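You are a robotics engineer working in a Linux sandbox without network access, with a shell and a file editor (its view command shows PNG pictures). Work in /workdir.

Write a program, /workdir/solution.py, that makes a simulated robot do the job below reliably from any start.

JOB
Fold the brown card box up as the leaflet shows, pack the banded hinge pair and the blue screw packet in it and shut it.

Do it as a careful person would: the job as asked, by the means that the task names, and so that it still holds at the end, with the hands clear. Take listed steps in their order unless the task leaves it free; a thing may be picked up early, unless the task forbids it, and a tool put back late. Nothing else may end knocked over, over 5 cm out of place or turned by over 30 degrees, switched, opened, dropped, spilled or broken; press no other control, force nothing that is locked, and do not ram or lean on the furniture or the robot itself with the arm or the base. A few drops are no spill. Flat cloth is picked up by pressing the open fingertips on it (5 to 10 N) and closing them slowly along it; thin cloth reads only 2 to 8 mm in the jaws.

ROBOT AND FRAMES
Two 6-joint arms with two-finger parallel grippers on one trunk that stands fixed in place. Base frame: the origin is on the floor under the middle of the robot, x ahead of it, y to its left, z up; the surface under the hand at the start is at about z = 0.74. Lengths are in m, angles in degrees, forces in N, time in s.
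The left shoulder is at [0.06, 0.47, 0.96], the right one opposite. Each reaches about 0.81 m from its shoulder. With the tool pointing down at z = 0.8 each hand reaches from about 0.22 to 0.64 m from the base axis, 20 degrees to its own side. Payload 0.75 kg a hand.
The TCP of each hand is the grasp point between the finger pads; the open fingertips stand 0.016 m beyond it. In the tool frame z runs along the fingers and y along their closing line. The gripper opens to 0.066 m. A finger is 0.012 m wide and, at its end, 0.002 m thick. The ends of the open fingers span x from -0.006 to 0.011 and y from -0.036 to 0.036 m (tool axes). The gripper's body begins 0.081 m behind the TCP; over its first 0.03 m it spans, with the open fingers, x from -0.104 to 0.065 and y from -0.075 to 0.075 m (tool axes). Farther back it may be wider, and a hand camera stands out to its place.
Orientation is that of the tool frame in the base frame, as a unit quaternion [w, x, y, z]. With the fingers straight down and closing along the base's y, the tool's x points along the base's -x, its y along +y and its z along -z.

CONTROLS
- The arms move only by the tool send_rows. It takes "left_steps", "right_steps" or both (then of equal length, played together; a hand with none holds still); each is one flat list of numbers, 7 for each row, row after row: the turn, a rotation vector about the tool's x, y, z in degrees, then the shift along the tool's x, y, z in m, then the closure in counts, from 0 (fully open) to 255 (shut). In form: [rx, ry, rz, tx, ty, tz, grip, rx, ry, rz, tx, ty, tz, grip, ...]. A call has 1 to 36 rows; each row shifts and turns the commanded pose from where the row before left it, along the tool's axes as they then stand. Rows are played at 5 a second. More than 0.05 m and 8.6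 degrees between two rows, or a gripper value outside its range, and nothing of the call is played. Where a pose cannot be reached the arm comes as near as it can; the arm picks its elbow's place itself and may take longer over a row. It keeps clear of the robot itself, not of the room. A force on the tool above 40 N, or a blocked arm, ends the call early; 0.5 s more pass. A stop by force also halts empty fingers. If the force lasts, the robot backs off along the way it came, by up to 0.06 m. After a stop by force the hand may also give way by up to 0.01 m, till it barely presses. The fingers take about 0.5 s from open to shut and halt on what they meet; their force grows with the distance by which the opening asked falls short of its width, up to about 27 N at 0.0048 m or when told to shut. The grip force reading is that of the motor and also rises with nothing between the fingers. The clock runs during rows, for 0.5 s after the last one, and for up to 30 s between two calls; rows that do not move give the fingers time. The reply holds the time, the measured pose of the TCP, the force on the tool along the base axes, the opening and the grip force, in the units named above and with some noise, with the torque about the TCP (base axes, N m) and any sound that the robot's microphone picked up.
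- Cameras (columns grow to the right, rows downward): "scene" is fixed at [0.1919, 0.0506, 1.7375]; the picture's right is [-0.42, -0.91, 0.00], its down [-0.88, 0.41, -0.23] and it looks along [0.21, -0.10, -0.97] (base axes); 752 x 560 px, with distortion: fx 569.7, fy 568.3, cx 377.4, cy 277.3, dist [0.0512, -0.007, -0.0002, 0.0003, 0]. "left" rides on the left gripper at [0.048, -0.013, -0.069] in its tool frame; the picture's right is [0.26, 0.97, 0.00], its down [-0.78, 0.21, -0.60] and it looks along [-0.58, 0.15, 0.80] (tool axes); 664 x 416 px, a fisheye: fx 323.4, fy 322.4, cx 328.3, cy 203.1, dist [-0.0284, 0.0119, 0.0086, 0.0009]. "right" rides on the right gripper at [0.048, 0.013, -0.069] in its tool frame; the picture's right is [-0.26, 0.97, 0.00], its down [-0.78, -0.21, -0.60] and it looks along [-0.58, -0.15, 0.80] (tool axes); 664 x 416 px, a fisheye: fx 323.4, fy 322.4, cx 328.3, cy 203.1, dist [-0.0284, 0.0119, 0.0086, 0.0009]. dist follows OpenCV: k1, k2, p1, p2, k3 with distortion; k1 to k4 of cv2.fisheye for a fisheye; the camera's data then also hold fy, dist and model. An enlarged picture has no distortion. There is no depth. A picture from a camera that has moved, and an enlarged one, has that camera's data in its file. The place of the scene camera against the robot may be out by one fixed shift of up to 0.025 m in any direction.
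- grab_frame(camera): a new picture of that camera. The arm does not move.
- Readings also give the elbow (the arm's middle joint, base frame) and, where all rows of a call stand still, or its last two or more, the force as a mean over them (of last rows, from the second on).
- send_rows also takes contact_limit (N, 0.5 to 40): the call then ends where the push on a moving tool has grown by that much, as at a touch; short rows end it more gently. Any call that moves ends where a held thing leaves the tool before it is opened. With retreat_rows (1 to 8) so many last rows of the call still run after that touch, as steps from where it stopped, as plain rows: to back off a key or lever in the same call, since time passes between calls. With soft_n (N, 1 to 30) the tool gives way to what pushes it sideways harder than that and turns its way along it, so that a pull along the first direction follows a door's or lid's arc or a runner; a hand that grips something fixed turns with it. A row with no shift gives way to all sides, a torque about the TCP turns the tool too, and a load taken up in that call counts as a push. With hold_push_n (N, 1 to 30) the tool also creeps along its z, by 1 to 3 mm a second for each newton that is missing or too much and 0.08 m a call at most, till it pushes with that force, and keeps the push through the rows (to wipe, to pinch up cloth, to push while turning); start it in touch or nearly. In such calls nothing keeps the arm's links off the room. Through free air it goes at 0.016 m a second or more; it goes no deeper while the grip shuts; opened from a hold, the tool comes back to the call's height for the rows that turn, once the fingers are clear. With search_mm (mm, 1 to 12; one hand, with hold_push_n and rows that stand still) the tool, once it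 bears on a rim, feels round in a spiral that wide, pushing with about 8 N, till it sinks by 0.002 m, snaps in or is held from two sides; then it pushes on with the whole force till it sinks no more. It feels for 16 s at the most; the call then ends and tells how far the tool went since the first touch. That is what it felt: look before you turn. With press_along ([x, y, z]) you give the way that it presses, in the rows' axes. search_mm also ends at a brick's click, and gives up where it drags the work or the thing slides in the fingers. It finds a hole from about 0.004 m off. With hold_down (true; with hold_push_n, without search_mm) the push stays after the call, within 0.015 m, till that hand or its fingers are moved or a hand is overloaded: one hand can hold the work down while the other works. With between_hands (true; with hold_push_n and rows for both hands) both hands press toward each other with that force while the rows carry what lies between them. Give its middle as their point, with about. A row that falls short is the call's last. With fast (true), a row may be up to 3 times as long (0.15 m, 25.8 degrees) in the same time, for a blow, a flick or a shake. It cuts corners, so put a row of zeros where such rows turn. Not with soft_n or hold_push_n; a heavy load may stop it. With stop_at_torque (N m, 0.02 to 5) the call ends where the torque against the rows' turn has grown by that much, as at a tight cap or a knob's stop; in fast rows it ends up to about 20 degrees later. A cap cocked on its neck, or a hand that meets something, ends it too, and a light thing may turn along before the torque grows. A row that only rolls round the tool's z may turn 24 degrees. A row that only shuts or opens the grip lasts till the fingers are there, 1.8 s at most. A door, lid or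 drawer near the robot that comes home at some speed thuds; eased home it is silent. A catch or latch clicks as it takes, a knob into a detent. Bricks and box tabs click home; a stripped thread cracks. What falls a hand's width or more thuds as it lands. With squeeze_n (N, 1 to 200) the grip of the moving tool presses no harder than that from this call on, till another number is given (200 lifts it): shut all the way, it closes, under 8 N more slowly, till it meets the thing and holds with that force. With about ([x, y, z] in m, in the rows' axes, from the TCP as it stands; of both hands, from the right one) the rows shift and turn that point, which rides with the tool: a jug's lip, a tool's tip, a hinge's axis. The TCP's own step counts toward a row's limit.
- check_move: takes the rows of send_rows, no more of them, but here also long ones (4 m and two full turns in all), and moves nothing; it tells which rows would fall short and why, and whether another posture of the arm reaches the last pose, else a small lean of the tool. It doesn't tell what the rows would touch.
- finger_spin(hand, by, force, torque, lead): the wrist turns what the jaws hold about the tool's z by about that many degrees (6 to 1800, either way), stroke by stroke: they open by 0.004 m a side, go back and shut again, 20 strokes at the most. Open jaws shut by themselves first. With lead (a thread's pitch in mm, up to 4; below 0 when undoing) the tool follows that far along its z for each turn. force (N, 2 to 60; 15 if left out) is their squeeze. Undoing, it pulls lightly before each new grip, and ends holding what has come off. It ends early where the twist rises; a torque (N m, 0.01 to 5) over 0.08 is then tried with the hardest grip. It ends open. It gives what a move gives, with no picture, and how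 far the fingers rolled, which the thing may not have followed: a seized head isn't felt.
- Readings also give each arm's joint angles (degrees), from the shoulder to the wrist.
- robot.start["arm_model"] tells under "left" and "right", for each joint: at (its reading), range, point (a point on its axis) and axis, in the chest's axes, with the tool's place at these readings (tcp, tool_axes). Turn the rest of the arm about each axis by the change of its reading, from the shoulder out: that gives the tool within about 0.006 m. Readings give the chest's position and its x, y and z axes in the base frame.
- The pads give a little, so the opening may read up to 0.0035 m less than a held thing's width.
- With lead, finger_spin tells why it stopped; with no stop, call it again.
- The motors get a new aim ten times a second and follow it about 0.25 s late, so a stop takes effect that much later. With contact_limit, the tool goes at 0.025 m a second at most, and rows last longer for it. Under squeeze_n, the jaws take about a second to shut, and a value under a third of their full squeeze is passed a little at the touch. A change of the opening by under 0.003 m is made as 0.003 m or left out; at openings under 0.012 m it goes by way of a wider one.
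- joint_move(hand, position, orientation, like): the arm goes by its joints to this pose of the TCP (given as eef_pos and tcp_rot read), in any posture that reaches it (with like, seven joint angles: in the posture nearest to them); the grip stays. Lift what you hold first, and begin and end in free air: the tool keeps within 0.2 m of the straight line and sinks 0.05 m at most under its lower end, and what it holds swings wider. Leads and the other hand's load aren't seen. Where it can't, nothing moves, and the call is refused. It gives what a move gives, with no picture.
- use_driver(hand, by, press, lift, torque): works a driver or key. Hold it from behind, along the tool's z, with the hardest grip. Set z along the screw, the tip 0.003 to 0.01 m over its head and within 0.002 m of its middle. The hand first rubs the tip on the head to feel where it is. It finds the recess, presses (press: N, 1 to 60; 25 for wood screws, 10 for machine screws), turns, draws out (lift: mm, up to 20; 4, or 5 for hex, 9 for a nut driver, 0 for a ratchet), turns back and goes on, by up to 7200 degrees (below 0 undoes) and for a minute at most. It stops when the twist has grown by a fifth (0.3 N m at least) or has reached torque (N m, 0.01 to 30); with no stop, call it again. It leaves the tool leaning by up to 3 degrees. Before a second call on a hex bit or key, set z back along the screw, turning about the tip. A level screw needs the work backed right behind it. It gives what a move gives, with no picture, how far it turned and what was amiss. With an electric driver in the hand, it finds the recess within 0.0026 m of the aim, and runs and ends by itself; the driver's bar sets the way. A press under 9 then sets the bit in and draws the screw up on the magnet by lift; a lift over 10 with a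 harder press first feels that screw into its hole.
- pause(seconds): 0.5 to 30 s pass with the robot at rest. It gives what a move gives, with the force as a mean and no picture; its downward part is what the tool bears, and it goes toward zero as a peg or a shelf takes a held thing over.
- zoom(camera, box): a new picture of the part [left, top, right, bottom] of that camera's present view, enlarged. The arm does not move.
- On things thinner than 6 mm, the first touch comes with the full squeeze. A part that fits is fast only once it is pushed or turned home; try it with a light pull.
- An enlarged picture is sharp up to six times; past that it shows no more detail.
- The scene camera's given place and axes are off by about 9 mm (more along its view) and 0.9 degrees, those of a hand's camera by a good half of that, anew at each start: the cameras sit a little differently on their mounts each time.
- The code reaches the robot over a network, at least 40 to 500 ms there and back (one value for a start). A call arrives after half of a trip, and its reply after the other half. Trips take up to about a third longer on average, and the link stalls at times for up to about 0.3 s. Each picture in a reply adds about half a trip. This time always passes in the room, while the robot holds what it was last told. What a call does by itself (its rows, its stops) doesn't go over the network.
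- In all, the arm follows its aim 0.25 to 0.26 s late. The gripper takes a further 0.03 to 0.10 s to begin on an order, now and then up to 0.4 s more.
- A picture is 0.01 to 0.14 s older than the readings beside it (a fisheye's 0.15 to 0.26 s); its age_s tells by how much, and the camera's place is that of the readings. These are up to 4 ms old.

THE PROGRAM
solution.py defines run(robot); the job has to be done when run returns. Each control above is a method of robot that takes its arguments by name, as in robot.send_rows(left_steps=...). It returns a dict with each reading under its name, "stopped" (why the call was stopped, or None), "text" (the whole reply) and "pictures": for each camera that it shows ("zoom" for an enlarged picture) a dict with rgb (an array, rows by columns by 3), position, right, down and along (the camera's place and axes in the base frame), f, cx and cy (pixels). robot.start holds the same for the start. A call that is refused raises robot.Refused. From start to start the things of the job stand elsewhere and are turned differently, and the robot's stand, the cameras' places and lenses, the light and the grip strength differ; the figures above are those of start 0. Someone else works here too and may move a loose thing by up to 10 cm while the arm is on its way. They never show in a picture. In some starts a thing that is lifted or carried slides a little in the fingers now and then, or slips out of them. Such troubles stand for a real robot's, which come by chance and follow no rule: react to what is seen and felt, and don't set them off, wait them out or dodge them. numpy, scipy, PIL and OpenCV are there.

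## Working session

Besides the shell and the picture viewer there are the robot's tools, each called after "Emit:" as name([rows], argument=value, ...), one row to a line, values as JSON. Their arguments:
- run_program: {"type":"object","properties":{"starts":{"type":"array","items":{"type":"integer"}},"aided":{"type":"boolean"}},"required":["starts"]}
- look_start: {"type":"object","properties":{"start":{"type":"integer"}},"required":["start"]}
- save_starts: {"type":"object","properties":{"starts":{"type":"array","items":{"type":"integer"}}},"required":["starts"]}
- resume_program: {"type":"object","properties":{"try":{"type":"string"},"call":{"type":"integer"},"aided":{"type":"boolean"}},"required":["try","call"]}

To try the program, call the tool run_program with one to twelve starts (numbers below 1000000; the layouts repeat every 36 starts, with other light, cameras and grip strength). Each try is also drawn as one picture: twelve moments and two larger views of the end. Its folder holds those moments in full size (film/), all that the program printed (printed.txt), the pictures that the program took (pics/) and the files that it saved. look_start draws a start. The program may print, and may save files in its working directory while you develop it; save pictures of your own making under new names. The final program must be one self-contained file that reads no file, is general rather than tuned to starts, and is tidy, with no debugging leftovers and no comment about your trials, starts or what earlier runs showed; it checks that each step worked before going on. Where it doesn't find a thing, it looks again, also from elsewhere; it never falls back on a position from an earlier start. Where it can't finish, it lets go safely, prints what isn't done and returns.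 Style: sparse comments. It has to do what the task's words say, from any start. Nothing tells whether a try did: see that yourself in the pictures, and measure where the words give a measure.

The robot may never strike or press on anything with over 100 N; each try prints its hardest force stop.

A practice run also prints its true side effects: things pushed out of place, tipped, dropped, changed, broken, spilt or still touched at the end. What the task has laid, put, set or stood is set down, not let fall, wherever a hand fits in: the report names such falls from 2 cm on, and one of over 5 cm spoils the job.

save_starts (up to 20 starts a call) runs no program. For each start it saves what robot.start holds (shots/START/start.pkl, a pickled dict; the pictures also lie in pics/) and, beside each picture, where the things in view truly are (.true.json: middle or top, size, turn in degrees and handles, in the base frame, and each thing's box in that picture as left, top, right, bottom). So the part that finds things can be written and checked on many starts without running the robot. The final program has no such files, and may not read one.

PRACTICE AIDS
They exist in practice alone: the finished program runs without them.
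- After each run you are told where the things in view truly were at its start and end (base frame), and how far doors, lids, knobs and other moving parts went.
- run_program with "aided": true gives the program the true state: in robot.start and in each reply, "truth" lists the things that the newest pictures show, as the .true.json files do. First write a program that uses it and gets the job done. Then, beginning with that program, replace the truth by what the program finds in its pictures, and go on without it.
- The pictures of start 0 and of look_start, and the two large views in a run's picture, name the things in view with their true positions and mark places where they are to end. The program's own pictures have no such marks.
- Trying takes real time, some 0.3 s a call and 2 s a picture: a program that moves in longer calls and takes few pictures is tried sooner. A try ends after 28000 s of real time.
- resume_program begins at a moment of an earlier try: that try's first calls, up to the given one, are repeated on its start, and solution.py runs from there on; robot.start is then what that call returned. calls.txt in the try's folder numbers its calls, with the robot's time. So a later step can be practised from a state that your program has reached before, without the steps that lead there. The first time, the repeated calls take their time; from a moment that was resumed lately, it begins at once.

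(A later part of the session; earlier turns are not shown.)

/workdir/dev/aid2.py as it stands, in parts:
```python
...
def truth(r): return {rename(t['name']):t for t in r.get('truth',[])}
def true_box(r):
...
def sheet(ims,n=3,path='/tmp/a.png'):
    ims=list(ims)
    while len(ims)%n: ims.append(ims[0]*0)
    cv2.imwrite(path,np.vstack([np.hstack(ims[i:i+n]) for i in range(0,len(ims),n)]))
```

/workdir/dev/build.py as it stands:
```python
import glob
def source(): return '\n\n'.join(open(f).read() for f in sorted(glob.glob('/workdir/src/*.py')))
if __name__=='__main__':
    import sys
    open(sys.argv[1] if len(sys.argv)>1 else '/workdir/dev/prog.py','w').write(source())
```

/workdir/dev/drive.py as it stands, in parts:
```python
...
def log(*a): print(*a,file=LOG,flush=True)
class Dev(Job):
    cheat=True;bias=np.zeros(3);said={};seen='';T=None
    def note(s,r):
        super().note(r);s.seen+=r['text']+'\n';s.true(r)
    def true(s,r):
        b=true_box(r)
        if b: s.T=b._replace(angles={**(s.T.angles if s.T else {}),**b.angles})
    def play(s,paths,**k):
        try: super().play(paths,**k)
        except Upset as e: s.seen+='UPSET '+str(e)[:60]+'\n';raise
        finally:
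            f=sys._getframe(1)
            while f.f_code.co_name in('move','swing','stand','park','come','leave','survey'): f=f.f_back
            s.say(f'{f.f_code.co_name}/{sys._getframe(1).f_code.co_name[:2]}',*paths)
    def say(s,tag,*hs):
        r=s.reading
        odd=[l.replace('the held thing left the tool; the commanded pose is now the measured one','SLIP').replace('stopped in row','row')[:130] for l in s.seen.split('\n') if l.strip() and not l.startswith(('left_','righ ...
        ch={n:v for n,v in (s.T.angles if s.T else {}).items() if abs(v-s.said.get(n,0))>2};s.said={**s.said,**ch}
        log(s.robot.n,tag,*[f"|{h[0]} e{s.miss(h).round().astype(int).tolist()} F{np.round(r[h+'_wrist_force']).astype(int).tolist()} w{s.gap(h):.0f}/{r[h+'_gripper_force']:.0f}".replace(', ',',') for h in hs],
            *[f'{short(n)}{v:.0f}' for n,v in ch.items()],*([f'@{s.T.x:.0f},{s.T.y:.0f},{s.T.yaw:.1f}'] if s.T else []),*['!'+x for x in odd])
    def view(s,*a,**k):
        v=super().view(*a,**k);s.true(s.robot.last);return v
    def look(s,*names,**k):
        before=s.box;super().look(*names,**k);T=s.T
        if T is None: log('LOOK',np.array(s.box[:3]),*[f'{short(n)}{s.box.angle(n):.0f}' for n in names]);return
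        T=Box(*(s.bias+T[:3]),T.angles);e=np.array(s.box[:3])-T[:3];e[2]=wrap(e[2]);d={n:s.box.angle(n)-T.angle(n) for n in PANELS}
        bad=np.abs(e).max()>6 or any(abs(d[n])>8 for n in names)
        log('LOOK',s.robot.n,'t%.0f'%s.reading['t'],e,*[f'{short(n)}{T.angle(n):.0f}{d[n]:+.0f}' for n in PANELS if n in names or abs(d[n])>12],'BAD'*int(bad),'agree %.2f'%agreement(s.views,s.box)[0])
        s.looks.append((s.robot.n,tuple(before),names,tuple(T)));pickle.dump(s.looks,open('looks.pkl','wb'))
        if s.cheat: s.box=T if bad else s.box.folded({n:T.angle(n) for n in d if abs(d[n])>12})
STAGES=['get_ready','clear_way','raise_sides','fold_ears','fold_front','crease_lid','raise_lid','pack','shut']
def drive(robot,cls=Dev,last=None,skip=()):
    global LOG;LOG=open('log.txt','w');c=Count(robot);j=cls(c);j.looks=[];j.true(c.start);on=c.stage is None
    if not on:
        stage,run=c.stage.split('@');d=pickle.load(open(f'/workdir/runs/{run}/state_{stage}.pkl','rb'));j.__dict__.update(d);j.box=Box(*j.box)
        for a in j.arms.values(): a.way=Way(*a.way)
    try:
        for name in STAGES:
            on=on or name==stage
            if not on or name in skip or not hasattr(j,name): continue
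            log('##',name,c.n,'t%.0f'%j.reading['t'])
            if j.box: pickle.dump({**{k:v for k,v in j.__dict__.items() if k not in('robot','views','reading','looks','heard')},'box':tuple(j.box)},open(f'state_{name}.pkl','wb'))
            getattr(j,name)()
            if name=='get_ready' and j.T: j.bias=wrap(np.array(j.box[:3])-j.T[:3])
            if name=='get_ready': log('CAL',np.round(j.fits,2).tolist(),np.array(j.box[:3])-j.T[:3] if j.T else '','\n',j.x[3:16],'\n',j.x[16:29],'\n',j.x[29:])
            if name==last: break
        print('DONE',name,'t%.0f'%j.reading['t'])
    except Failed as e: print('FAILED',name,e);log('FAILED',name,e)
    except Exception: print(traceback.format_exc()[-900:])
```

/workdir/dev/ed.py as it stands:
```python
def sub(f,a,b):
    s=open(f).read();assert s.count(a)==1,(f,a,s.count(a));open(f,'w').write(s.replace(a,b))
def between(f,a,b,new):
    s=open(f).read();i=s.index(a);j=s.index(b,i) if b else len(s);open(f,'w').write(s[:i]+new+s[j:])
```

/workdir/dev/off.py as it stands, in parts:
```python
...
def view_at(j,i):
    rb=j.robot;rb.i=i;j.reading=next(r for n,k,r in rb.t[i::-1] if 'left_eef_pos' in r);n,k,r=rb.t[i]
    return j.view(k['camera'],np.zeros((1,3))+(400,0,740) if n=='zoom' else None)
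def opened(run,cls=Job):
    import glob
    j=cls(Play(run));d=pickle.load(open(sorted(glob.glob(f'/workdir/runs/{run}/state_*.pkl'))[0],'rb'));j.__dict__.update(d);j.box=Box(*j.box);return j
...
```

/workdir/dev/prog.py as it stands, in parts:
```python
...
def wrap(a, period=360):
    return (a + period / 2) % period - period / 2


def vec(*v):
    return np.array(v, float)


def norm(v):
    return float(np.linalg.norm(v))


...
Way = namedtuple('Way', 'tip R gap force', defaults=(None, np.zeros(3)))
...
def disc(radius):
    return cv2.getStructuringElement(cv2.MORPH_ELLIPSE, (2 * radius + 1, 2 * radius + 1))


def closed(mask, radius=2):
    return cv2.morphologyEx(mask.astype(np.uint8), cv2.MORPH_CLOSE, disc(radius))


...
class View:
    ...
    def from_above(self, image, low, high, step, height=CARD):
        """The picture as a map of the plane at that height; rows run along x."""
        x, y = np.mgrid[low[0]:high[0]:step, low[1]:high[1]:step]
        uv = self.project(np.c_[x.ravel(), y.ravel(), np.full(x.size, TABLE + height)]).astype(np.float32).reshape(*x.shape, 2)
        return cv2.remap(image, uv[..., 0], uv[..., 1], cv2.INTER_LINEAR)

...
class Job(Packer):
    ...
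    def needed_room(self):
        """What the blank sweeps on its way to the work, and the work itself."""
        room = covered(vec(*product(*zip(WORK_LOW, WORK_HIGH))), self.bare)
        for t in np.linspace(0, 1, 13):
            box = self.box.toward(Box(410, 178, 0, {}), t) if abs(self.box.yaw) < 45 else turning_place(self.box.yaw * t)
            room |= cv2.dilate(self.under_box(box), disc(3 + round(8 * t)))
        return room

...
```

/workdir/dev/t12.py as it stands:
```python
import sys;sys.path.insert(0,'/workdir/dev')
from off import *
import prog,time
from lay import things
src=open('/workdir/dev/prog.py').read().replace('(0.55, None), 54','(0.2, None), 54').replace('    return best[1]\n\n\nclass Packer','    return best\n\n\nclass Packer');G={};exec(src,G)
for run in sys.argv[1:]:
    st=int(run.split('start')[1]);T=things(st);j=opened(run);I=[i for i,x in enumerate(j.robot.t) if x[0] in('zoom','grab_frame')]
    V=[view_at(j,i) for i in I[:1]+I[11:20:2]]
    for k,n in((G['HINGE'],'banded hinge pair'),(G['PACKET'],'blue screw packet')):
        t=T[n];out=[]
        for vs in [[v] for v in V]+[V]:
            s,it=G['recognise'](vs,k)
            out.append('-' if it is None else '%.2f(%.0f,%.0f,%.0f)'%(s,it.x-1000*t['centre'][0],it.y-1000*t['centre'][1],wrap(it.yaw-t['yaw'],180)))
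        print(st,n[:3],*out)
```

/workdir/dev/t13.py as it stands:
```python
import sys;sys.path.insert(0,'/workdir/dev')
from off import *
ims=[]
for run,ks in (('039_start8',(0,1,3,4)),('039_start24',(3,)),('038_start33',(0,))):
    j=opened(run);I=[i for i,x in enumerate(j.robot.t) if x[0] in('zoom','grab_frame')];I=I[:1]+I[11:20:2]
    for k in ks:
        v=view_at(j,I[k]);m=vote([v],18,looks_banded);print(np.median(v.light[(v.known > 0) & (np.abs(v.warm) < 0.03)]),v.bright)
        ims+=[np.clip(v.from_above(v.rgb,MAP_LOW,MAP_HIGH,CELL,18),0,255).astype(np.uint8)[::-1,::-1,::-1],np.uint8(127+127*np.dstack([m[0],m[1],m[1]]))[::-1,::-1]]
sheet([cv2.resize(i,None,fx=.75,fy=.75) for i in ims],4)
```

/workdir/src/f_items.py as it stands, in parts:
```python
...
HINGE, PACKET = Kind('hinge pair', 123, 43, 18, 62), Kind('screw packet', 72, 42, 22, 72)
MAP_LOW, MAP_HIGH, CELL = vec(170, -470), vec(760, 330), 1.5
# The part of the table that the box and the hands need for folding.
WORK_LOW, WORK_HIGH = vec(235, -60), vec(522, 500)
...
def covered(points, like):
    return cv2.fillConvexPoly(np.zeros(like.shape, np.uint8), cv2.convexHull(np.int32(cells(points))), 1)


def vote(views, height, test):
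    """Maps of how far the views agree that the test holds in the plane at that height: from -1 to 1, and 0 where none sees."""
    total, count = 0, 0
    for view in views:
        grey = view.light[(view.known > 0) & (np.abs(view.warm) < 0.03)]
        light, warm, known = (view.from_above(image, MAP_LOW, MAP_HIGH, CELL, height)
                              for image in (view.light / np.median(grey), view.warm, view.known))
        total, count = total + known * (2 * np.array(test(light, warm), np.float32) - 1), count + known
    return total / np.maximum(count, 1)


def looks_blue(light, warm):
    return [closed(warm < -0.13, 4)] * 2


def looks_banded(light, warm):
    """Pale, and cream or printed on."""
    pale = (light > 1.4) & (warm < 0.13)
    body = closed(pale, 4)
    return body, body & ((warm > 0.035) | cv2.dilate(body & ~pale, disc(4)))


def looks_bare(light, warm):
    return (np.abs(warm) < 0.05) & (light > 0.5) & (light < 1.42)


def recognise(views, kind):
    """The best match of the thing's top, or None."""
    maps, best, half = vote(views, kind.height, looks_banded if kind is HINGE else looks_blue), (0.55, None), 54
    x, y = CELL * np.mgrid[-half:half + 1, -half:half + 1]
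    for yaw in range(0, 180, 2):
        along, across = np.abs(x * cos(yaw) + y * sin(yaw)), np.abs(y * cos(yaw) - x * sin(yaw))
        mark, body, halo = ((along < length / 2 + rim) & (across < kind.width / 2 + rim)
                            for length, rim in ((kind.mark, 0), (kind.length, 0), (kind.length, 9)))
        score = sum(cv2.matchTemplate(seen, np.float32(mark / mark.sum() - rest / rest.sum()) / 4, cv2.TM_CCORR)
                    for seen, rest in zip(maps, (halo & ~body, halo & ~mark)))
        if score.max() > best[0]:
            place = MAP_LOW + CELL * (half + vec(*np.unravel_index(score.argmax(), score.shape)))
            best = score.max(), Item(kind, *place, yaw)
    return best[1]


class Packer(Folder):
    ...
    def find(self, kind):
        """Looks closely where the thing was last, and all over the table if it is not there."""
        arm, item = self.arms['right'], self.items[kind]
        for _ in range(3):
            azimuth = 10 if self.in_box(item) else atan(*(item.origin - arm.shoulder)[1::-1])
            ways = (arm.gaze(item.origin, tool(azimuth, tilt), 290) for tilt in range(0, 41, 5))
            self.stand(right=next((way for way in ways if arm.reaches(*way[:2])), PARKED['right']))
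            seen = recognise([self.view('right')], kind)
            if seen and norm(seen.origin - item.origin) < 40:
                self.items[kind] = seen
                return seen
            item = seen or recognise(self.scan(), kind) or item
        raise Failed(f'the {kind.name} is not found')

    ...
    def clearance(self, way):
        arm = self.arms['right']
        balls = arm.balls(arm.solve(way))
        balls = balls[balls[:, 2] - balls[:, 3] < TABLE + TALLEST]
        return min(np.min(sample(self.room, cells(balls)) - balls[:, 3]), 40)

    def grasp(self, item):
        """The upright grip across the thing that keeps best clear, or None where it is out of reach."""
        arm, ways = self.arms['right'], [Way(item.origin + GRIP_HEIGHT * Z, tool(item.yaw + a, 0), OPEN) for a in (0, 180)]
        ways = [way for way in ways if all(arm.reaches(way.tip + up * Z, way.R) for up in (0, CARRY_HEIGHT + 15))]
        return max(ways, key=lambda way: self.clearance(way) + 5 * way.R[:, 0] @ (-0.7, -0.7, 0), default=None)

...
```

View /tmp/a.png

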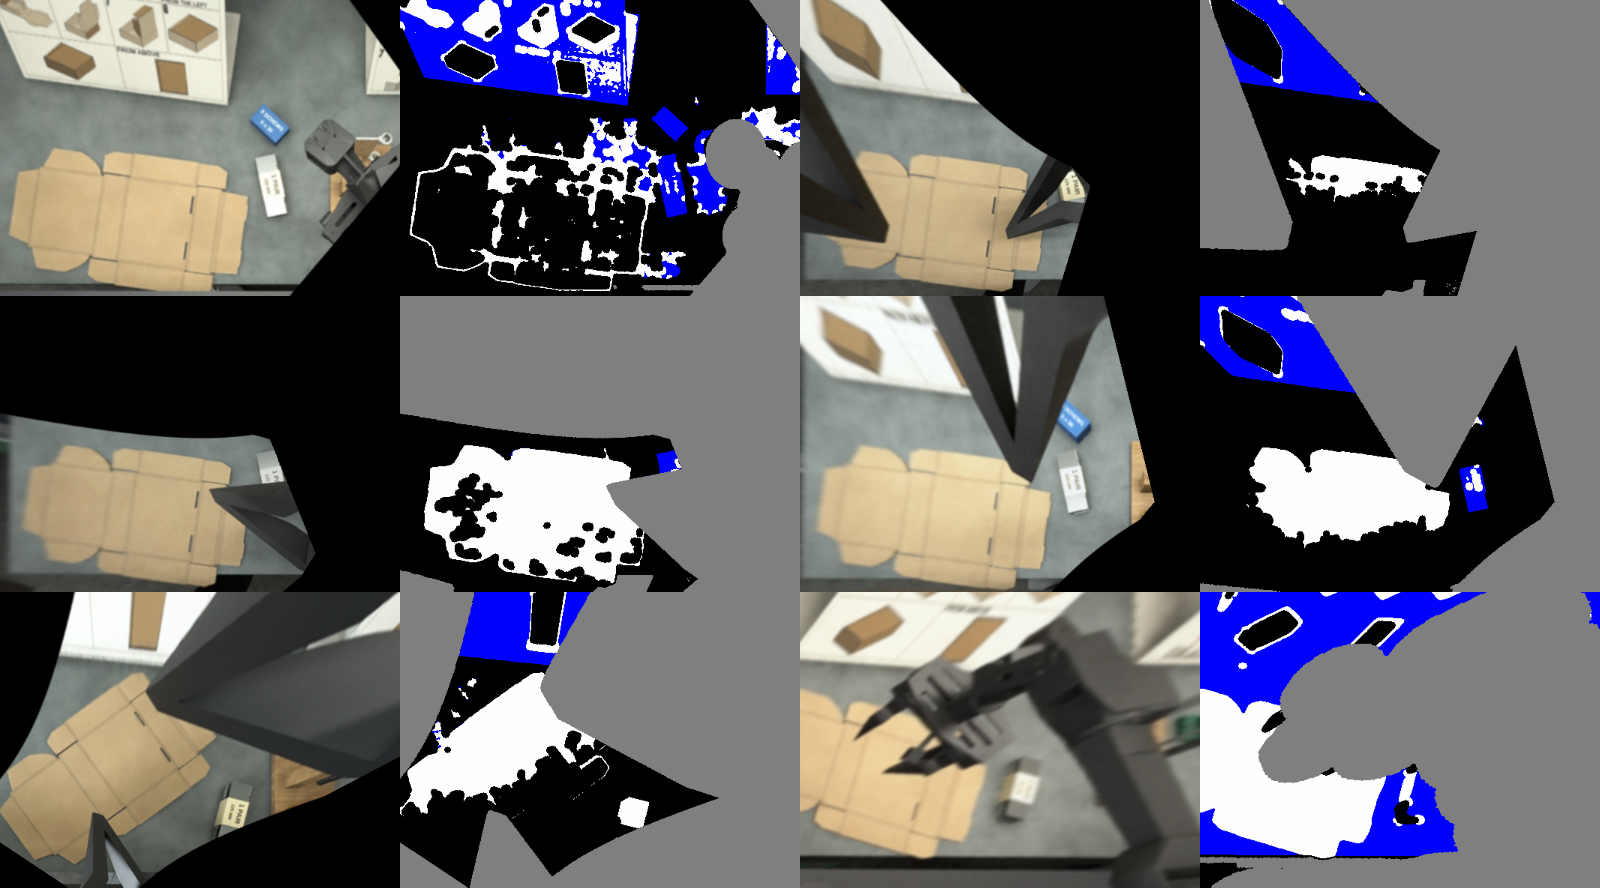

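```bash
cd /workdir; python - <<'E'
import sys;sys.path.insert(0,'dev')
from ed import *
f='src/f_items.py'
between(f,'    total, count = 0, 0','def recognise','''    total, count = 0, 0
    for view in views:
        blue, warm, known = (view.from_above(image, MAP_LOW, MAP_HIGH, CELL, height) for image in (view.rgb[..., 2], view.warm, view.known))
        grey = blue[(known > 0) & (np.abs(warm) < 0.04) & (covered(TABLE_MIDDLE, known) > 0)]
        if len(grey) > 500:
            level = np.median(grey)
            around = cv2.medianBlur(np.uint8(np.where(known, blue, level)), 85)
            total, count = total + known * (2 * np.float32(test(blue / level, blue / (around + 1.0), warm)) - 1), count + known
    return np.float32(total / np.maximum(count, 1))


def looks_blue(light, contrast, warm):
    return [closed(warm < -0.13, 4)] * 2


def looks_banded(light, contrast, warm):
    """Paler than what lies around it, and cream or printed on."""
    pale = (contrast > 1.24) & (warm < 0.125)
    body = closed(pale, 4)
    return body, body & ((warm > 0.035) | cv2.dilate(body & ~pale, disc(4)))


def looks_bare(light, contrast, warm):
    return (np.abs(warm) < 0.05) & (light > 0.5) & (light < 1.6)


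''')
sub(f,'# The part of the table','TABLE_MIDDLE = vec(*product((290, 580), (-330, 330)))\n# The part of the table')
sub(f,'''(0.55, None), 54
''','''(0.55, None), 54
    if np.ndim(maps) < 3:
        return None
''')
E
python dev/build.py; python dev/t12.py 039_start0 039_start8 039_start22 039_start24 038_start33 | grep ban;  sed -i 's/;print(np.median.*//' dev/t13.py; python dev/t13.py
```

```text
0 ban 0.90(-4,3,0) 0.32(106,249,-18) 0.32(139,346,10) 0.46(234,-66,38) 0.31(-78,192,52) 0.33(-26,376,-30) 0.90(-4,3,0)
8 ban 0.73(-6,2,0) 0.33(-88,118,4) 0.35(217,460,70) 0.32(-34,96,-20) 0.74(-11,-0,0) 0.32(178,156,-44) 0.72(-6,2,0)
22 ban 0.95(2,4,0) 0.33(358,484,-40) 0.33(170,238,58) 0.33(8,262,46) 0.34(369,484,-66) 0.33(-28,374,-38) 0.94(2,3,0)
24 ban 0.95(0,4,0) 0.32(148,170,78) 0.33(-13,188,-18) 0.69(5,6,-56) 0.32(14,360,68) 0.50(282,-200,-22) 0.88(0,4,0)
33 ban 0.36(262,285,-77) 0.55(-4,3,-11) 0.32(261,204,-79) 0.33(-63,262,-43) 0.33(12,177,7) 0.35(237,78,-79) 0.58(-3,2,-1)
```

View /tmp/a.png

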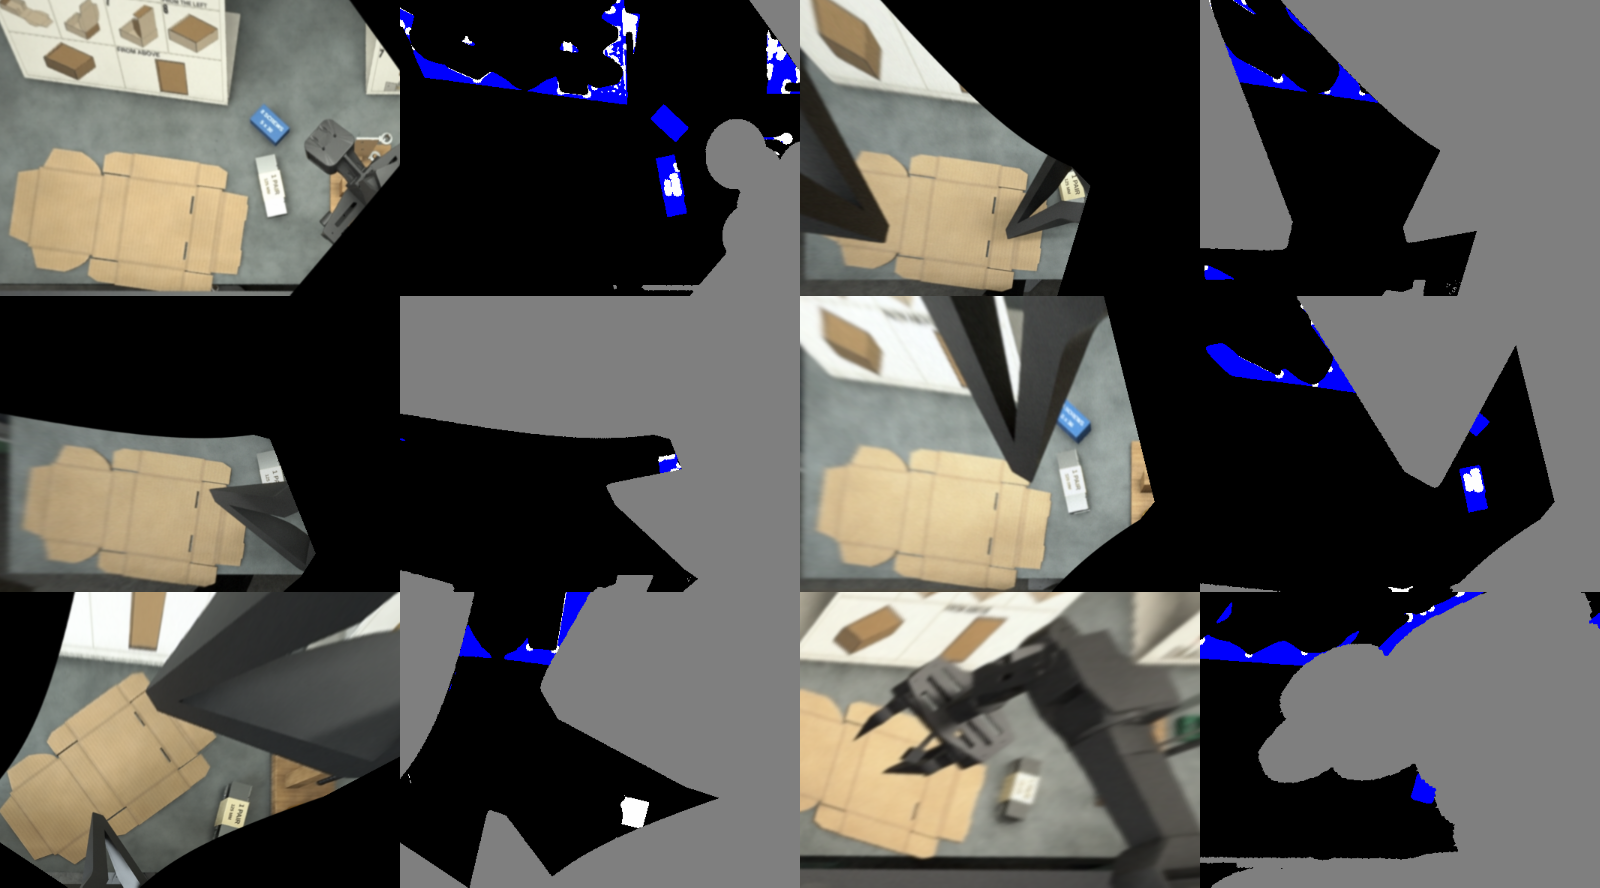

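```bash
cd /workdir; python - <<'E'
import sys;sys.path.insert(0,'dev')
from ed import *
f='src/f_items.py'
sub(f,'(contrast > 1.24) & (warm < 0.125)','(contrast > 1.24) & (warm > -0.07) & (warm < 0.125)')
sub(f,'norm(seen.origin - item.origin) < 40','norm(seen.origin - item.origin) < 25')
f='dev/drive.py'
sub(f,"        b=true_box(r)\n","        s.I={**s.I,**{n:t for n,t in truth(r).items() if n in NAMES.values()}};b=true_box(r)\n")
sub(f,"cheat=True;","cheat=True;I={};")
sub(f,"class Dev(","NAMES={HINGE:'banded hinge pair',PACKET:'blue screw packet'}\nclass Dev(")
sub(f,"STAGES=[","""    def tell(s,tag,it):
        t=s.I.get(NAMES[it.kind]);log(tag,s.robot.n,it.kind.name[:5],np.array(it[1:]),*([np.array(it[1:3])-1000*np.array(t['centre'][:2]),'%.0f'%wrap(it.yaw-t['yaw'],180),'z%.0f tilt%s'%(1000*t['centre'][2],t.get('tilt'))] if t else []))
    def find(s,kind):
        it=super().find(kind);s.tell('FIND',it);return it
    def free_spot(s,*a):
        it=super().free_spot(*a);log('SPOT',np.array(it[1:]),'clear %.0f'%s.clearance(s.grasp(it)));return it
    def map_table(s):
        super().map_table()
        for it in s.items.values(): s.tell('MAP',it)
        cv2.imwrite('map.png',np.uint8(np.dstack([s.bare*200,s.needed_room()*150,(s.room==0)*255]))[::-1,::-1])
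    def attempt(s,*m):
        def wrapped(f):
            try: f()
            except Upset as e: log('ATTEMPT',e);raise
        super().attempt(*[lambda f=f:wrapped(f) for f in m])
STAGES=[""")
sub(f,"'views','reading'","'views','I','reading'")
sub(f,"        for a in j.arms.values(): a.way=Way(*a.way)\n","")
E
python dev/build.py; python dev/chk.py 428 raise_lid shut| grep -v jump
```

```text
## raise_lid 5
lift_lid 991 ['l limit 4q2', 'l table -74rail']
lift_lid 991 ['l limit 4q2', 'l table -74rail']
lift_lid 992 ['l limit 4q2', 'l table -74rail']
lift_lid 993 ['l limit 4q2', 'l table -74rail']
## shut 73
lid_over 1012 ['r rod 12motor']
lid_over 1014 ['r rod 14motor']
lid_over 1017 ['l table 10rail']
```

Emit:
run_program(starts=[0,11,12,27], aided=true)

```text
start 0: the program ran to its end; ended at 1392 s after 552 calls; force stops 0; side effects: none; picture: runs/040_start0/film.png
truly, at the start (base frame, m): brown card box middle [0.42, 0.078, 0.741], turned 34.0 degrees; banded hinge pair middle [0.337, -0.206, 0.749], turned 88.0 degrees; brown card box inside top [0.419, 0.079, 0.743], turned 34.0 degrees; blue screw packet middle [0.57, -0.271, 0.751], turned -58.0 degrees; brown card box back wall middle [0.365, 0.158, 0.741], turned to -0.0 degrees (shut 90.0, open 0.0); brown card box left back ear middle [0.273, 0.095, 0.741], turned to 0.0 degrees (shut 90.0, open 0.0); brown card box left side middle [0.327, 0.015, 0.741], turned to 0.0 degrees (shut 90.0, open 0.0); steel rod middle [0.437, -0.368, 0.809], turned -90.0 degrees; brown card box lid middle [0.314, 0.234, 0.741], turned to -0.0 degrees (shut 90.0, open 0.0); brown card box left lid wing middle [0.229, 0.179, 0.741], turned to 0.0 degrees (shut 90.0, open 0.0); brown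 card box front wall middle [0.474, -0.002, 0.741], turned to -0.0 degrees (shut 90.0, open 0.0); brown card box right back ear middle [0.458, 0.22, 0.741], turned to 0.0 degrees (shut 90.0, open 0.0); brown card box left front ear middle [0.382, -0.065, 0.741], turned to -0.0 degrees (shut 90.0, open 0.0); brown card box right side middle [0.512, 0.141, 0.741], turned to -0.0 degrees (shut 90.0, open 0.0); brass finial middle [0.374, -0.368, 0.769], turned -90.0 degrees; brown card box wall top middle [0.49, -0.025, 0.741], turned to -0.0 degrees (shut 90.0, open 0.0)
truly, at the end (base frame, m): brown card box middle [0.344, -0.002, 0.741], turned 1.0 degrees; banded hinge pair middle [0.337, -0.206, 0.749], turned 88.0 degrees; brown card box inside top [0.344, -0.001, 0.743], turned 1.0 degrees; blue screw packet middle [0.57, -0.271, 0.751], turned -58.0 degrees; brown card box wall top middle [0.345, -0.105, 0.784], turned to 35.4 degrees (shut 90.0, open 0.0); brown card box inner wall middle [0.345, -0.082, 0.797], turned to 70.6 degrees (shut 90.0, open 0.0); brown card box front wall middle [0.345, -0.09, 0.761], turned to 52.1 degrees (shut 90.0, open 0.0); steel rod middle [0.437, -0.368, 0.809], turned -90.0 degrees; brown card box left front ear middle [0.285, -0.072, 0.77], turned to 88.5 degrees (shut 90.0, open 0.0); brass finial middle [0.374, -0.368, 0.769], turned -90.0 degrees; brown card box right front ear middle [0.403, -0.07, 0.767], turned to 89.5 degrees (shut 90.0, open 0.0); brown card box lid flap middle [0.341, 0.273, 0.742], turned to 0.4 degrees (shut 90.0, open 0.0); black coil spring middle [0.437, -0.428, 0.791], turned -90.0 degrees; brown card box left side middle [0.255, -0.004, 0.767], turned to 83.3 degrees (shut 90.0, open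 0.0); lugged wing middle [0.505, -0.404, 0.805], turned 90.0 degrees; parts board middle [0.439, -0.398, 0.765], turned -90.0 degrees
truly, parts that move: brown card box back wall turns from 90 (shut) to 0 (open) degrees: -0 at the start, -1.6 to 7.1 on the way, 3.3 at the end; brown card box left back ear turns from 90 (shut) to 0 (open) degrees: 0 at the start, -14.7 to 152.1 on the way, 88.6 at the end; brown card box left side turns from 90 (shut) to 0 (open) degrees: 0 at the start, 0 to 142.8 on the way, 83.3 at the end; brown card box lid turns from 90 (shut) to 0 (open) degrees: -0 at the start, -1 to 3.5 on the way, 2.9 at the end; brown card box left lid wing turns from 90 (shut) to 0 (open) degrees: 0 at the start, 0 to 0.2 on the way, 0.2 at the end; brown card box front wall turns from 90 (shut) to 0 (open) degrees: -0 at the start, -0.2 to 90.6 on the way, 52.1 at the end; brown card box right back ear turns from 90 (shut) to 0 (open) degrees: 0 at the start, -27.9 to 154.6 on the way, 89.8 at the end; brown card box left front ear turns from 90 (shut) to 0 (open) degrees: -0 at the start, -14.7 to 150 on the way, 88.5 at the end
FAILED fold_front the front wall does not lock

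start 11: the program ran to its end; ended at 1403 s after 532 calls; force stops 0; side effects: none; picture: runs/040_start11/film.png
truly, at the start (base frame, m): brown card box middle [0.434, 0.248, 0.741], turned -7.0 degrees; banded hinge pair middle [0.369, -0.03, 0.749], turned 105.0 degrees; brown card box inside top [0.435, 0.249, 0.743], turned -7.0 degrees; blue screw packet middle [0.584, -0.062, 0.751], turned 91.0 degrees; brown card box back wall middle [0.447, 0.344, 0.741], turned to -0.0 degrees (shut 90.0, open 0.0); brown card box left back ear middle [0.336, 0.358, 0.741], turned to 0.0 degrees (shut 90.0, open 0.0); brown card box left side middle [0.324, 0.262, 0.741], turned to -0.0 degrees (shut 90.0, open 0.0); steel rod middle [0.487, -0.168, 0.809], turned -90.0 degrees; brass finial middle [0.424, -0.168, 0.769], turned -90.0 degrees; brown card box lid middle [0.459, 0.434, 0.741], turned to -0.0 degrees (shut 90.0, open 0.0); brown card box right back ear middle [0.557, 0.329, 0.741], turned to 0.0 degrees (shut 90.0, open 0.0); brown card box right side middle [0.545, 0.233, 0.741], turned to -0.0 degrees (shut 90.0, open 0.0); brown card box left lid wing middle [0.359, 0.45, 0.741], turned to 0.0 degrees (shut 90.0, open 0.0); brown card box front wall middle [0.422, 0.152, 0.741], turned to -0.0 degrees (shut 90.0, open 0.0); brown card box inner wall middle [0.414, 0.096, 0.741], turned to -0.0 degrees (shut 90.0, open 0.0); brown card box left front ear middle [0.311, 0.166, 0.741], turned to -0.0 degrees (shut 90.0, open 0.0)
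truly, at the end (base frame, m): brown card box middle [0.336, -0.006, 0.741], turned 1.0 degrees; banded hinge pair middle [0.369, -0.328, 0.749], turned 91.0 degrees; brown card box inside top [0.336, -0.005, 0.743], turned 1.0 degrees; blue screw packet middle [0.584, -0.062, 0.751], turned 91.0 degrees; brown card box wall top middle [0.338, -0.109, 0.785], turned to 35.4 degrees (shut 90.0, open 0.0); brown card box inner wall middle [0.338, -0.086, 0.797], turned to 71.5 degrees (shut 90.0, open 0.0); brass finial middle [0.424, -0.168, 0.769], turned -90.0 degrees; brass tension collar middle [0.424, -0.228, 0.755], turned -90.0 degrees; brown card box front wall middle [0.338, -0.093, 0.761], turned to 52.2 degrees (shut 90.0, open 0.0); steel rod middle [0.487, -0.168, 0.809], turned -90.0 degrees; brown card box left front ear middle [0.279, -0.077, 0.767], turned to 88.5 degrees (shut 90.0, open 0.0); black coil spring middle [0.487, -0.228, 0.791], turned -90.0 degrees; brown card box lid flap middle [0.329, 0.269, 0.742], turned to 0.2 degrees (shut 90.0, open 0.0); brown card box right front ear middle [0.397, -0.074, 0.769], turned to 88.5 degrees (shut 90.0, open 0.0); parts board middle [0.489, -0.198, 0.765], turned -90.0 degrees; brown card box left side middle [0.249, -0.009, 0.767], turned to 88.4 degrees (shut 90.0, open 0.0)
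truly, parts that move: brown card box back wall turns from 90 (shut) to 0 (open) degrees: -0 at the start, -1.8 to 6.5 on the way, 2.6 at the end; brown card box left back ear turns from 90 (shut) to 0 (open) degrees: 0 at the start, -37.2 to 148.2 on the way, 86.8 at the end; brown card box left side turns from 90 (shut) to 0 (open) degrees: -0 at the start, -0 to 148.8 on the way, 88.4 at the end; brown card box lid turns from 90 (shut) to 0 (open) degrees: -0 at the start, -0.8 to 0.2 on the way, -0.7 at the end; brown card box right back ear turns from 90 (shut) to 0 (open) degrees: 0 at the start, -21.4 to 154.4 on the way, 89.1 at the end; brown card box right side turns from 90 (shut) to 0 (open) degrees: -0 at the start, -0 to 144.8 on the way, 87.6 at the end; brown card box left lid wing turns from 90 (shut) to 0 (open) degrees: 0 at the start, 0 to 0.4 on the way, 0.2 at the end; brown card box front wall turns from 90 (shut) to 0 (open) degrees: -0 at the start, -0.3 to 90.6 on the way, 52.2 at the end
FAILED fold_front the front wall does not lock

start 12: the program ran to its end; ended at 1350 s after 526 calls; force stops 0; side effects: none; picture: runs/040_start12/film.png
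truly, at the start (base frame, m): brown card box middle [0.415, 0.127, 0.741], turned -16.0 degrees; banded hinge pair middle [0.39, -0.151, 0.749], turned -18.0 degrees; brown card box inside top [0.416, 0.128, 0.743], turned -16.0 degrees; blue screw packet middle [0.606, 0.037, 0.751], turned -93.0 degrees; brown card box left back ear middle [0.335, 0.25, 0.741], turned to 0.0 degrees (shut 90.0, open 0.0); brown card box left side middle [0.308, 0.158, 0.741], turned to -0.0 degrees (shut 90.0, open 0.0); brown card box left lid wing middle [0.372, 0.339, 0.741], turned to 0.0 degrees (shut 90.0, open 0.0); brown card box back wall middle [0.442, 0.22, 0.741], turned to -0.0 degrees (shut 90.0, open 0.0); brown card box lid middle [0.468, 0.308, 0.741], turned to -0.0 degrees (shut 90.0, open 0.0); brown card box inner wall middle [0.372, -0.02, 0.741], turned to -0.0 degrees (shut 90.0, open 0.0); brown card box left front ear middle [0.281, 0.064, 0.741], turned to -0.0 degrees (shut 90.0, open 0.0); brown card box wall top middle [0.38, 0.007, 0.741], turned to -0.0 degrees (shut 90.0, open 0.0); brown card box lid flap middle [0.492, 0.391, 0.741], turned to 0.0 degrees (shut 90.0, open 0.0); steel rod middle [0.437, -0.268, 0.809], turned -90.0 degrees; brown card box right back ear middle [0.549, 0.188, 0.741], turned to 0.0 degrees (shut 90.0, open 0.0); brown card box front wall middle [0.388, 0.034, 0.741], turned to -0.0 degrees (shut 90.0, open 0.0)
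truly, at the end (base frame, m): brown card box middle [0.34, -0.012, 0.741], turned 3.0 degrees; banded hinge pair middle [0.39, -0.151, 0.749], turned -18.0 degrees; brown card box inside top [0.34, -0.01, 0.743], turned 3.0 degrees; blue screw packet middle [0.606, 0.037, 0.751], turned -93.0 degrees; brown card box wall top middle [0.344, -0.113, 0.785], turned to 39.6 degrees (shut 90.0, open 0.0); brown card box inner wall middle [0.343, -0.09, 0.795], turned to 70.4 degrees (shut 90.0, open 0.0); steel rod middle [0.437, -0.268, 0.809], turned -90.0 degrees; brass finial middle [0.374, -0.268, 0.769], turned -90.0 degrees; brown card box front wall middle [0.344, -0.099, 0.762], turned to 52.8 degrees (shut 90.0, open 0.0); brown card box left front ear middle [0.284, -0.084, 0.768], turned to 88.3 degrees (shut 90.0, open 0.0); black coil spring middle [0.437, -0.328, 0.791], turned -90.0 degrees; brown card box right front ear middle [0.401, -0.078, 0.767], turned to 88.7 degrees (shut 90.0, open 0.0); brass tension collar middle [0.374, -0.328, 0.755], turned -90.0 degrees; lugged wing middle [0.505, -0.304, 0.805], turned 90.0 degrees; parts board middle [0.439, -0.298, 0.765], turned -90.0 degrees; brown card box lid flap middle [0.327, 0.263, 0.742], turned to 0.3 degrees (shut 90.0, open 0.0)
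truly, parts that move: brown card box left back ear turns from 90 (shut) to 0 (open) degrees: 0 at the start, -23.8 to 152.8 on the way, 87.6 at the end; brown card box left side turns from 90 (shut) to 0 (open) degrees: -0 at the start, -0 to 144.7 on the way, 88.7 at the end; brown card box left lid wing turns from 90 (shut) to 0 (open) degrees: 0 at the start, 0 to 0.4 on the way, 0.2 at the end; brown card box back wall turns from 90 (shut) to 0 (open) degrees: -0 at the start, -1.5 to 9.6 on the way, 2.5 at the end; brown card box lid turns from 90 (shut) to 0 (open) degrees: -0 at the start, -0.4 to 2.4 on the way, 2.4 at the end; brown card box inner wall turns from 90 (shut) to 0 (open) degrees: -0 at the start, -0 to 123.3 on the way, 70.4 at the end; brown card box left front ear turns from 90 (shut) to 0 (open) degrees: -0 at the start, -23.9 to 150.4 on the way, 88.3 at the end; brown card box wall top turns from 90 (shut) to 0 (open) degrees: -0 at the start, -0 to 71.8 on the way, 39.6 at the end
FAILED fold_front the front wall does not lock

start 27: the program ran to its end; ended at 198 s after 79 calls; force stops 0; side effects: sp wing0 tipped; sp wing0 was pushed out of place; picture: runs/040_start27/film.png
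truly, at the start (base frame, m): brown card box middle [0.423, 0.286, 0.741], turned -9.0 degrees; banded hinge pair middle [0.354, -0.014, 0.749], turned 120.0 degrees; brown card box inside top [0.423, 0.287, 0.743], turned -9.0 degrees; blue screw packet middle [0.511, -0.075, 0.751], turned 29.0 degrees; steel rod middle [0.387, -0.168, 0.809], turned -90.0 degrees; brass finial middle [0.324, -0.168, 0.769], turned -90.0 degrees; black coil spring middle [0.387, -0.228, 0.791], turned -90.0 degrees; brown card box left side middle [0.312, 0.302, 0.741], turned to -0.0 degrees (shut 90.0, open 0.0); lugged wing middle [0.455, -0.204, 0.805], turned 90.0 degrees; brown card box back wall middle [0.437, 0.381, 0.741], turned to -0.0 degrees (shut 90.0, open 0.0); brown card box front wall middle [0.408, 0.19, 0.741], turned to -0.0 degrees (shut 90.0, open 0.0); brown card box left back ear middle [0.327, 0.398, 0.741], turned to 0.0 degrees (shut 90.0, open 0.0); brass tension collar middle [0.324, -0.228, 0.755], turned -90.0 degrees; brown card box wall top middle [0.404, 0.162, 0.741], turned to -0.0 degrees (shut 90.0, open 0.0); brown card box left front ear middle [0.298, 0.206, 0.741], turned to -0.0 degrees (shut 90.0, open 0.0); brown card box right side middle [0.533, 0.269, 0.741], turned to -0.0 degrees (shut 90.0, open 0.0)
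truly, at the end (base frame, m): brown card box middle [0.423, 0.286, 0.741], turned -9.0 degrees; banded hinge pair middle [0.354, -0.014, 0.749], turned 120.0 degrees; brown card box inside top [0.423, 0.287, 0.743], turned -9.0 degrees; blue screw packet middle [0.603, -0.05, 0.751], turned 30.0 degrees; steel rod middle [0.387, -0.168, 0.809], turned -90.0 degrees; brass finial middle [0.324, -0.168, 0.769], turned -90.0 degrees; black coil spring middle [0.387, -0.228, 0.791], turned -90.0 degrees; brass tension collar middle [0.324, -0.228, 0.755], turned -90.0 degrees; parts board middle [0.389, -0.198, 0.765], turned -90.0 degrees; brown card box left back ear middle [0.327, 0.398, 0.741], turned to 0.0 degrees (shut 90.0, open 0.0); brown card box left lid wing middle [0.352, 0.49, 0.741], turned to 0.0 degrees (shut 90.0, open 0.0); brown card box left side middle [0.312, 0.302, 0.741], turned to -0.0 degrees (shut 90.0, open 0.0); brown card box lid middle [0.451, 0.472, 0.741], turned to -0.0 degrees (shut 90.0, open 0.0); brown card box back wall middle [0.437, 0.381, 0.741], turned to -0.0 degrees (shut 90.0, open 0.0); brown card box inner wall middle [0.4, 0.134, 0.741], turned to -0.0 degrees (shut 90.0, open 0.0); brown card box wall top middle [0.404, 0.162, 0.741], turned to -0.0 degrees (shut 90.0, open 0.0)
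truly, parts that move: brown card box left side turns from 90 (shut) to 0 (open) degrees: -0 at the start, -0 to -0 on the way, -0 at the end; brown card box back wall turns from 90 (shut) to 0 (open) degrees: -0 at the start, -0 to -0 on the way, -0 at the end; brown card box front wall turns from 90 (shut) to 0 (open) degrees: -0 at the start, -0 to -0 on the way, -0 at the end; brown card box left back ear turns from 90 (shut) to 0 (open) degrees: 0 at the start, 0 to 0 on the way, 0 at the end; brown card box wall top turns from 90 (shut) to 0 (open) degrees: -0 at the start, -0 to -0 on the way, -0 at the end; brown card box left front ear turns from 90 (shut) to 0 (open) degrees: -0 at the start, -0 to -0 on the way, -0 at the end; brown card box right side turns from 90 (shut) to 0 (open) degrees: -0 at the start, -0 to -0 on the way, -0 at the end; brown card box left lid wing turns from 90 (shut) to 0 (open) degrees: 0 at the start, 0 to 0 on the way, 0 at the end
FAILED clear_way there is no free place for the hinge pair
```

```bash
cd /workdir; for s in 0 12; do echo == $s; awk '/## fold_front/{f=1} f' runs/040_start$s/log.txt | grep -E '^[0-9]+ (roll|rock|lock|tow|scoop)' | cut -c1-120 | awk '/roll_front\/sw/{n++} n==1' | head -20; done;  grep -hE '^(MAP|FIND|SPOT|ATTEMPT)' runs/040_start{11,27}/log.txt; grep -E '^[0-9]+ (drag|carry)' runs/040_start27/log.txt | cut -c1-130; grep -c LOOK runs/040_start{0,12}/log.txt; sed -n '/## raise_sides/,/lift_edge/p' runs/040_start0/log.txt | grep -E 'tow' | cut -c1-120
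```

```text
== 0
337 roll_front/sw |r e[0,1,-5] F[-2,-2,2] w30/0 @356,147,-1.4
338 roll_front/mo |r e[0,1,2] F[-2,-3,3] w30/0 @356,147,-1.4
339 roll_front/mo |r e[2,0,2] F[-2,-5,2] w30/0 fw87 @356,147,-1.4
340 roll_front/mo |r e[2,8,18] F[-1,-1,13] w24/22 ns85 fw89 wt37 iw110 ffe90 @356,147,-1.4
341 roll_front/mo |r e[2,2,14] F[-1,-4,14] w12/24 ns87 fs87 wt52 iw122 @356,147,-1.4
344 tow/to |r e[1,8,12] F[1,6,8] w8/25 @346,41,-1.7
345 tow/to |r e[2,7,12] F[2,5,7] w8/26 @345,30,-1.1
346 lock_front/mo |r e[2,9,12] F[-1,2,12] w8/25 @345,23,-1.4
347 lock_front/mo |r e[2,10,12] F[-1,1,12] w9/27 @345,20,-1.4
348 lock_front/mo |r e[1,10,11] F[-1,1,10] w11/27 wt62 iw118 @345,18,-1.3
349 lock_front/mo |r e[0,9,9] F[-2,0,9] w15/27 @344,15,-1.6
350 lock_front/mo |r e[2,0,10] F[1,-1,12] w8/25 @345,18,-1.1
351 lock_front/mo |r e[2,7,9] F[-1,0,10] w9/27 @345,18,-1.3
352 lock_front/mo |r e[2,8,9] F[-2,0,8] w11/27 @345,17,-1.4
353 lock_front/mo |r e[1,7,8] F[-2,-2,9] w14/27 @344,15,-1.6
354 lock_front/mo |r e[1,8,7] F[-2,-1,9] w16/28 @344,15,-1.6
355 lock_front/mo |r e[2,-1,8] F[1,-2,12] w8/25 @346,17,-1.3
356 lock_front/mo |r e[2,5,7] F[0,0,8] w9/26 @346,16,-1.5
357 lock_front/mo |r e[1,6,8] F[-1,-3,9] w11/27 @345,15,-1.6
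358 lock_front/mo |r e[1,7,8] F[-2,-2,9] w14/28 @345,15,-1.6
== 12
312 roll_front/sw |r e[-2,-3,0] F[-3,-4,1] w30/0 @346,149,-3.1
313 roll_front/mo |r e[3,0,-2] F[-1,-4,2] w30/0 @346,149,-3.1
314 roll_front/mo |r e[0,3,2] F[-2,-4,1] w30/0 fw87 @346,149,-3.1
315 roll_front/mo |r e[3,11,22] F[1,-2,15] w19/29 ns86 iw117 wt36 fw90 ffe90 fs86 @348,155,-3.1
316 roll_front/mo |r e[3,8,19] F[-1,-4,16] w12/33 iw123 wt49 @348,155,-3.1
319 tow/to |r e[1,13,18] F[2,8,10] w8/33 iw118 wt62 @341,48,-0.7
320 tow/to |r e[2,14,17] F[2,7,9] w8/32 @339,33,0.2
321 lock_front/mo |r e[1,16,18] F[0,3,15] w8/32 @338,25,0.4
322 lock_front/mo |r e[1,15,18] F[-1,2,14] w8/33 @338,20,0.0
323 lock_front/mo |r e[1,16,17] F[-2,1,15] w10/33 @338,18,0.2
324 lock_front/mo |r e[0,15,15] F[-1,1,14] w13/33 @337,16,0.2
325 lock_front/mo |r e[4,6,15] F[-1,-2,16] w8/32 iw120 wt60 @340,20,0.4
326 lock_front/mo |r e[3,14,15] F[0,2,14] w8/33 @340,20,0.4
327 lock_front/mo |r e[2,14,14] F[0,1,13] w10/33 @339,17,0.0
328 lock_front/mo |r e[1,14,13] F[-1,0,13] w12/33 iw118 wt62 fs88 @338,16,0.2
329 lock_front/mo |r e[1,13,12] F[-2,1,12] w15/33 @338,14,0.0
330 lock_front/mo |r e[3,5,14] F[0,-2,13] w8/33 iw120 wt60 @339,18,0.9
331 lock_front/mo |r e[2,12,13] F[0,2,12] w8/33 @339,18,0.7
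332 lock_front/mo |r e[2,13,12] F[0,1,12] w10/33 wt62 @338,16,0.6
333 lock_front/mo |r e[0,12,11] F[-2,0,11] w13/33 iw117 @337,14,0.2
MAP 56 hinge [371.  -27.5 106. ] [2.  2.5] 1 z749 tilt0
MAP 56 screw [584. -59.  92.] [0. 3.] 1 z751 tilt0
FIND 58 hinge [371. -32. 104.] [ 2. -2.] -1 z749 tilt0
SPOT [ 372 -330   90] clear 16
FIND 71 hinge [ 372.5 -326.    90. ] [3.5 2. ] -1 z749 tilt0
MAP 55 hinge [359.  -12.5 118. ] [5.  1.5] -2 z749 tilt0
MAP 55 screw [513.5 -74.   32. ] [2.5 1. ] 3 z751 tilt0
FIND 57 screw [507.5 -80.   28. ] [-3.5 -5. ] -1 z751 tilt0
SPOT [ 548 -242   28] clear 8
FIND 77 screw [600.5 -54.5  30. ] [-2.5 -4.5] 0 z751 tilt0
FIND 79 hinge [356. -17. 122.] [ 2. -3.] 2 z749 tilt0
58 drag/sw |r e[-1,-1,0] F[-8,-5,0] w16/0 |l e[2,-1,1] F[3,0,1] w66/0 @423,286,-9.0
59 drag/mo |r e[-1,0,-1] F[2,1,2] w16/0 @423,286,-9.0
60 drag/mo |r e[-6,-2,-10] F[1,1,1] w16/0 @423,286,-9.0
61 drag/mo |r e[-6,-2,-14] F[3,1,0] w16/0 @423,286,-9.0
62 drag/mo |r e[-7,-3,-10] F[-4,-2,1] w16/0 @423,286,-9.0
63 drag/mo |r e[0,-1,1] F[-1,-1,-1] w16/0 @423,286,-8.7
runs/040_start0/log.txt:29
runs/040_start12/log.txt:27
60 tow/to |l e[-2,0,0] F[-2,-3,9] w0/21 |r e[14,-10,0] F[2,-8,12] w0/21 @407,162,7.3
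61 tow/to |l e[-2,3,0] F[1,0,8] w0/21 |r e[16,-10,0] F[4,-5,12] w0/21 @400,168,3.6
71 tow/to |l e[-7,-5,-1] F[-3,-6,14] w66/0 @400,172,2.7
72 tow/to |l e[-6,-2,0] F[-4,-2,16] w65/0 @409,181,3.3
```

```bash
cd /workdir; for r in 038_start8 040_start0 040_start12 040_start11; do echo $r $(awk '/## fold_front/{f=1} f' runs/$r/log.txt | awk '/roll_front/{exit} 1' | grep -v LOOK | grep -oE '(lift_edge|stroke|scoop_front|let_go)/..|\b(wt|iw|fw)-?[0-9]+' | uniq | tr '\n' ' ' | sed 's#/..##g'); done
python - <<'E'
import sys;sys.path.insert(0,'/workdir/dev')
from off import *
ims=[]
for st in (11,27):
    run=f'040_start{st}';j=opened(run);I=[i for i,x in enumerate(j.robot.t) if x[0] in('zoom','grab_frame')][20:26]
    ims.append(cv2.imread(f'runs/{run}/map.png'))
    for k in (0,2,4):
        v=view_at(j,I[k]);ims.append(np.clip(v.from_above(v.rgb*(.5+.5*v.known[...,None]).astype(np.float32),MAP_LOW,MAP_HIGH,CELL,0),0,255).astype(np.uint8)[::-1,::-1,::-1])
sheet([cv2.resize(i,None,fx=.75,fy=.75) for i in ims],4)
E
```

```text
038_start8 lift_edge lift_edge iw32 wt14 let_go iw35 wt12 let_go iw13 wt1 let_go scoop_front scoop_front wt5 scoop_front iw20 wt10 fw22 scoop_front fw87 scoop_front iw15 wt5 fw50 fw46
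040_start0 lift_edge lift_edge wt13 iw35 let_go wt0 iw14 let_go scoop_front scoop_front fw2 wt3 iw16 scoop_front fw25 wt7 iw21 scoop_front fw88 scoop_front fw50 wt3 iw16 fw46
040_start12 lift_edge lift_edge iw37 wt11 let_go iw15 wt1 let_go scoop_front scoop_front iw18 fw2 scoop_front iw22 wt6 fw26 scoop_front fw90 scoop_front iw17 wt2 fw51 fw47
040_start11 lift_edge lift_edge iw39 wt9 let_go iw15 wt0 let_go scoop_front scoop_front iw17 scoop_front fw22 iw22 wt5 scoop_front fw88 scoop_front fw50 iw17 wt1 fw46
```

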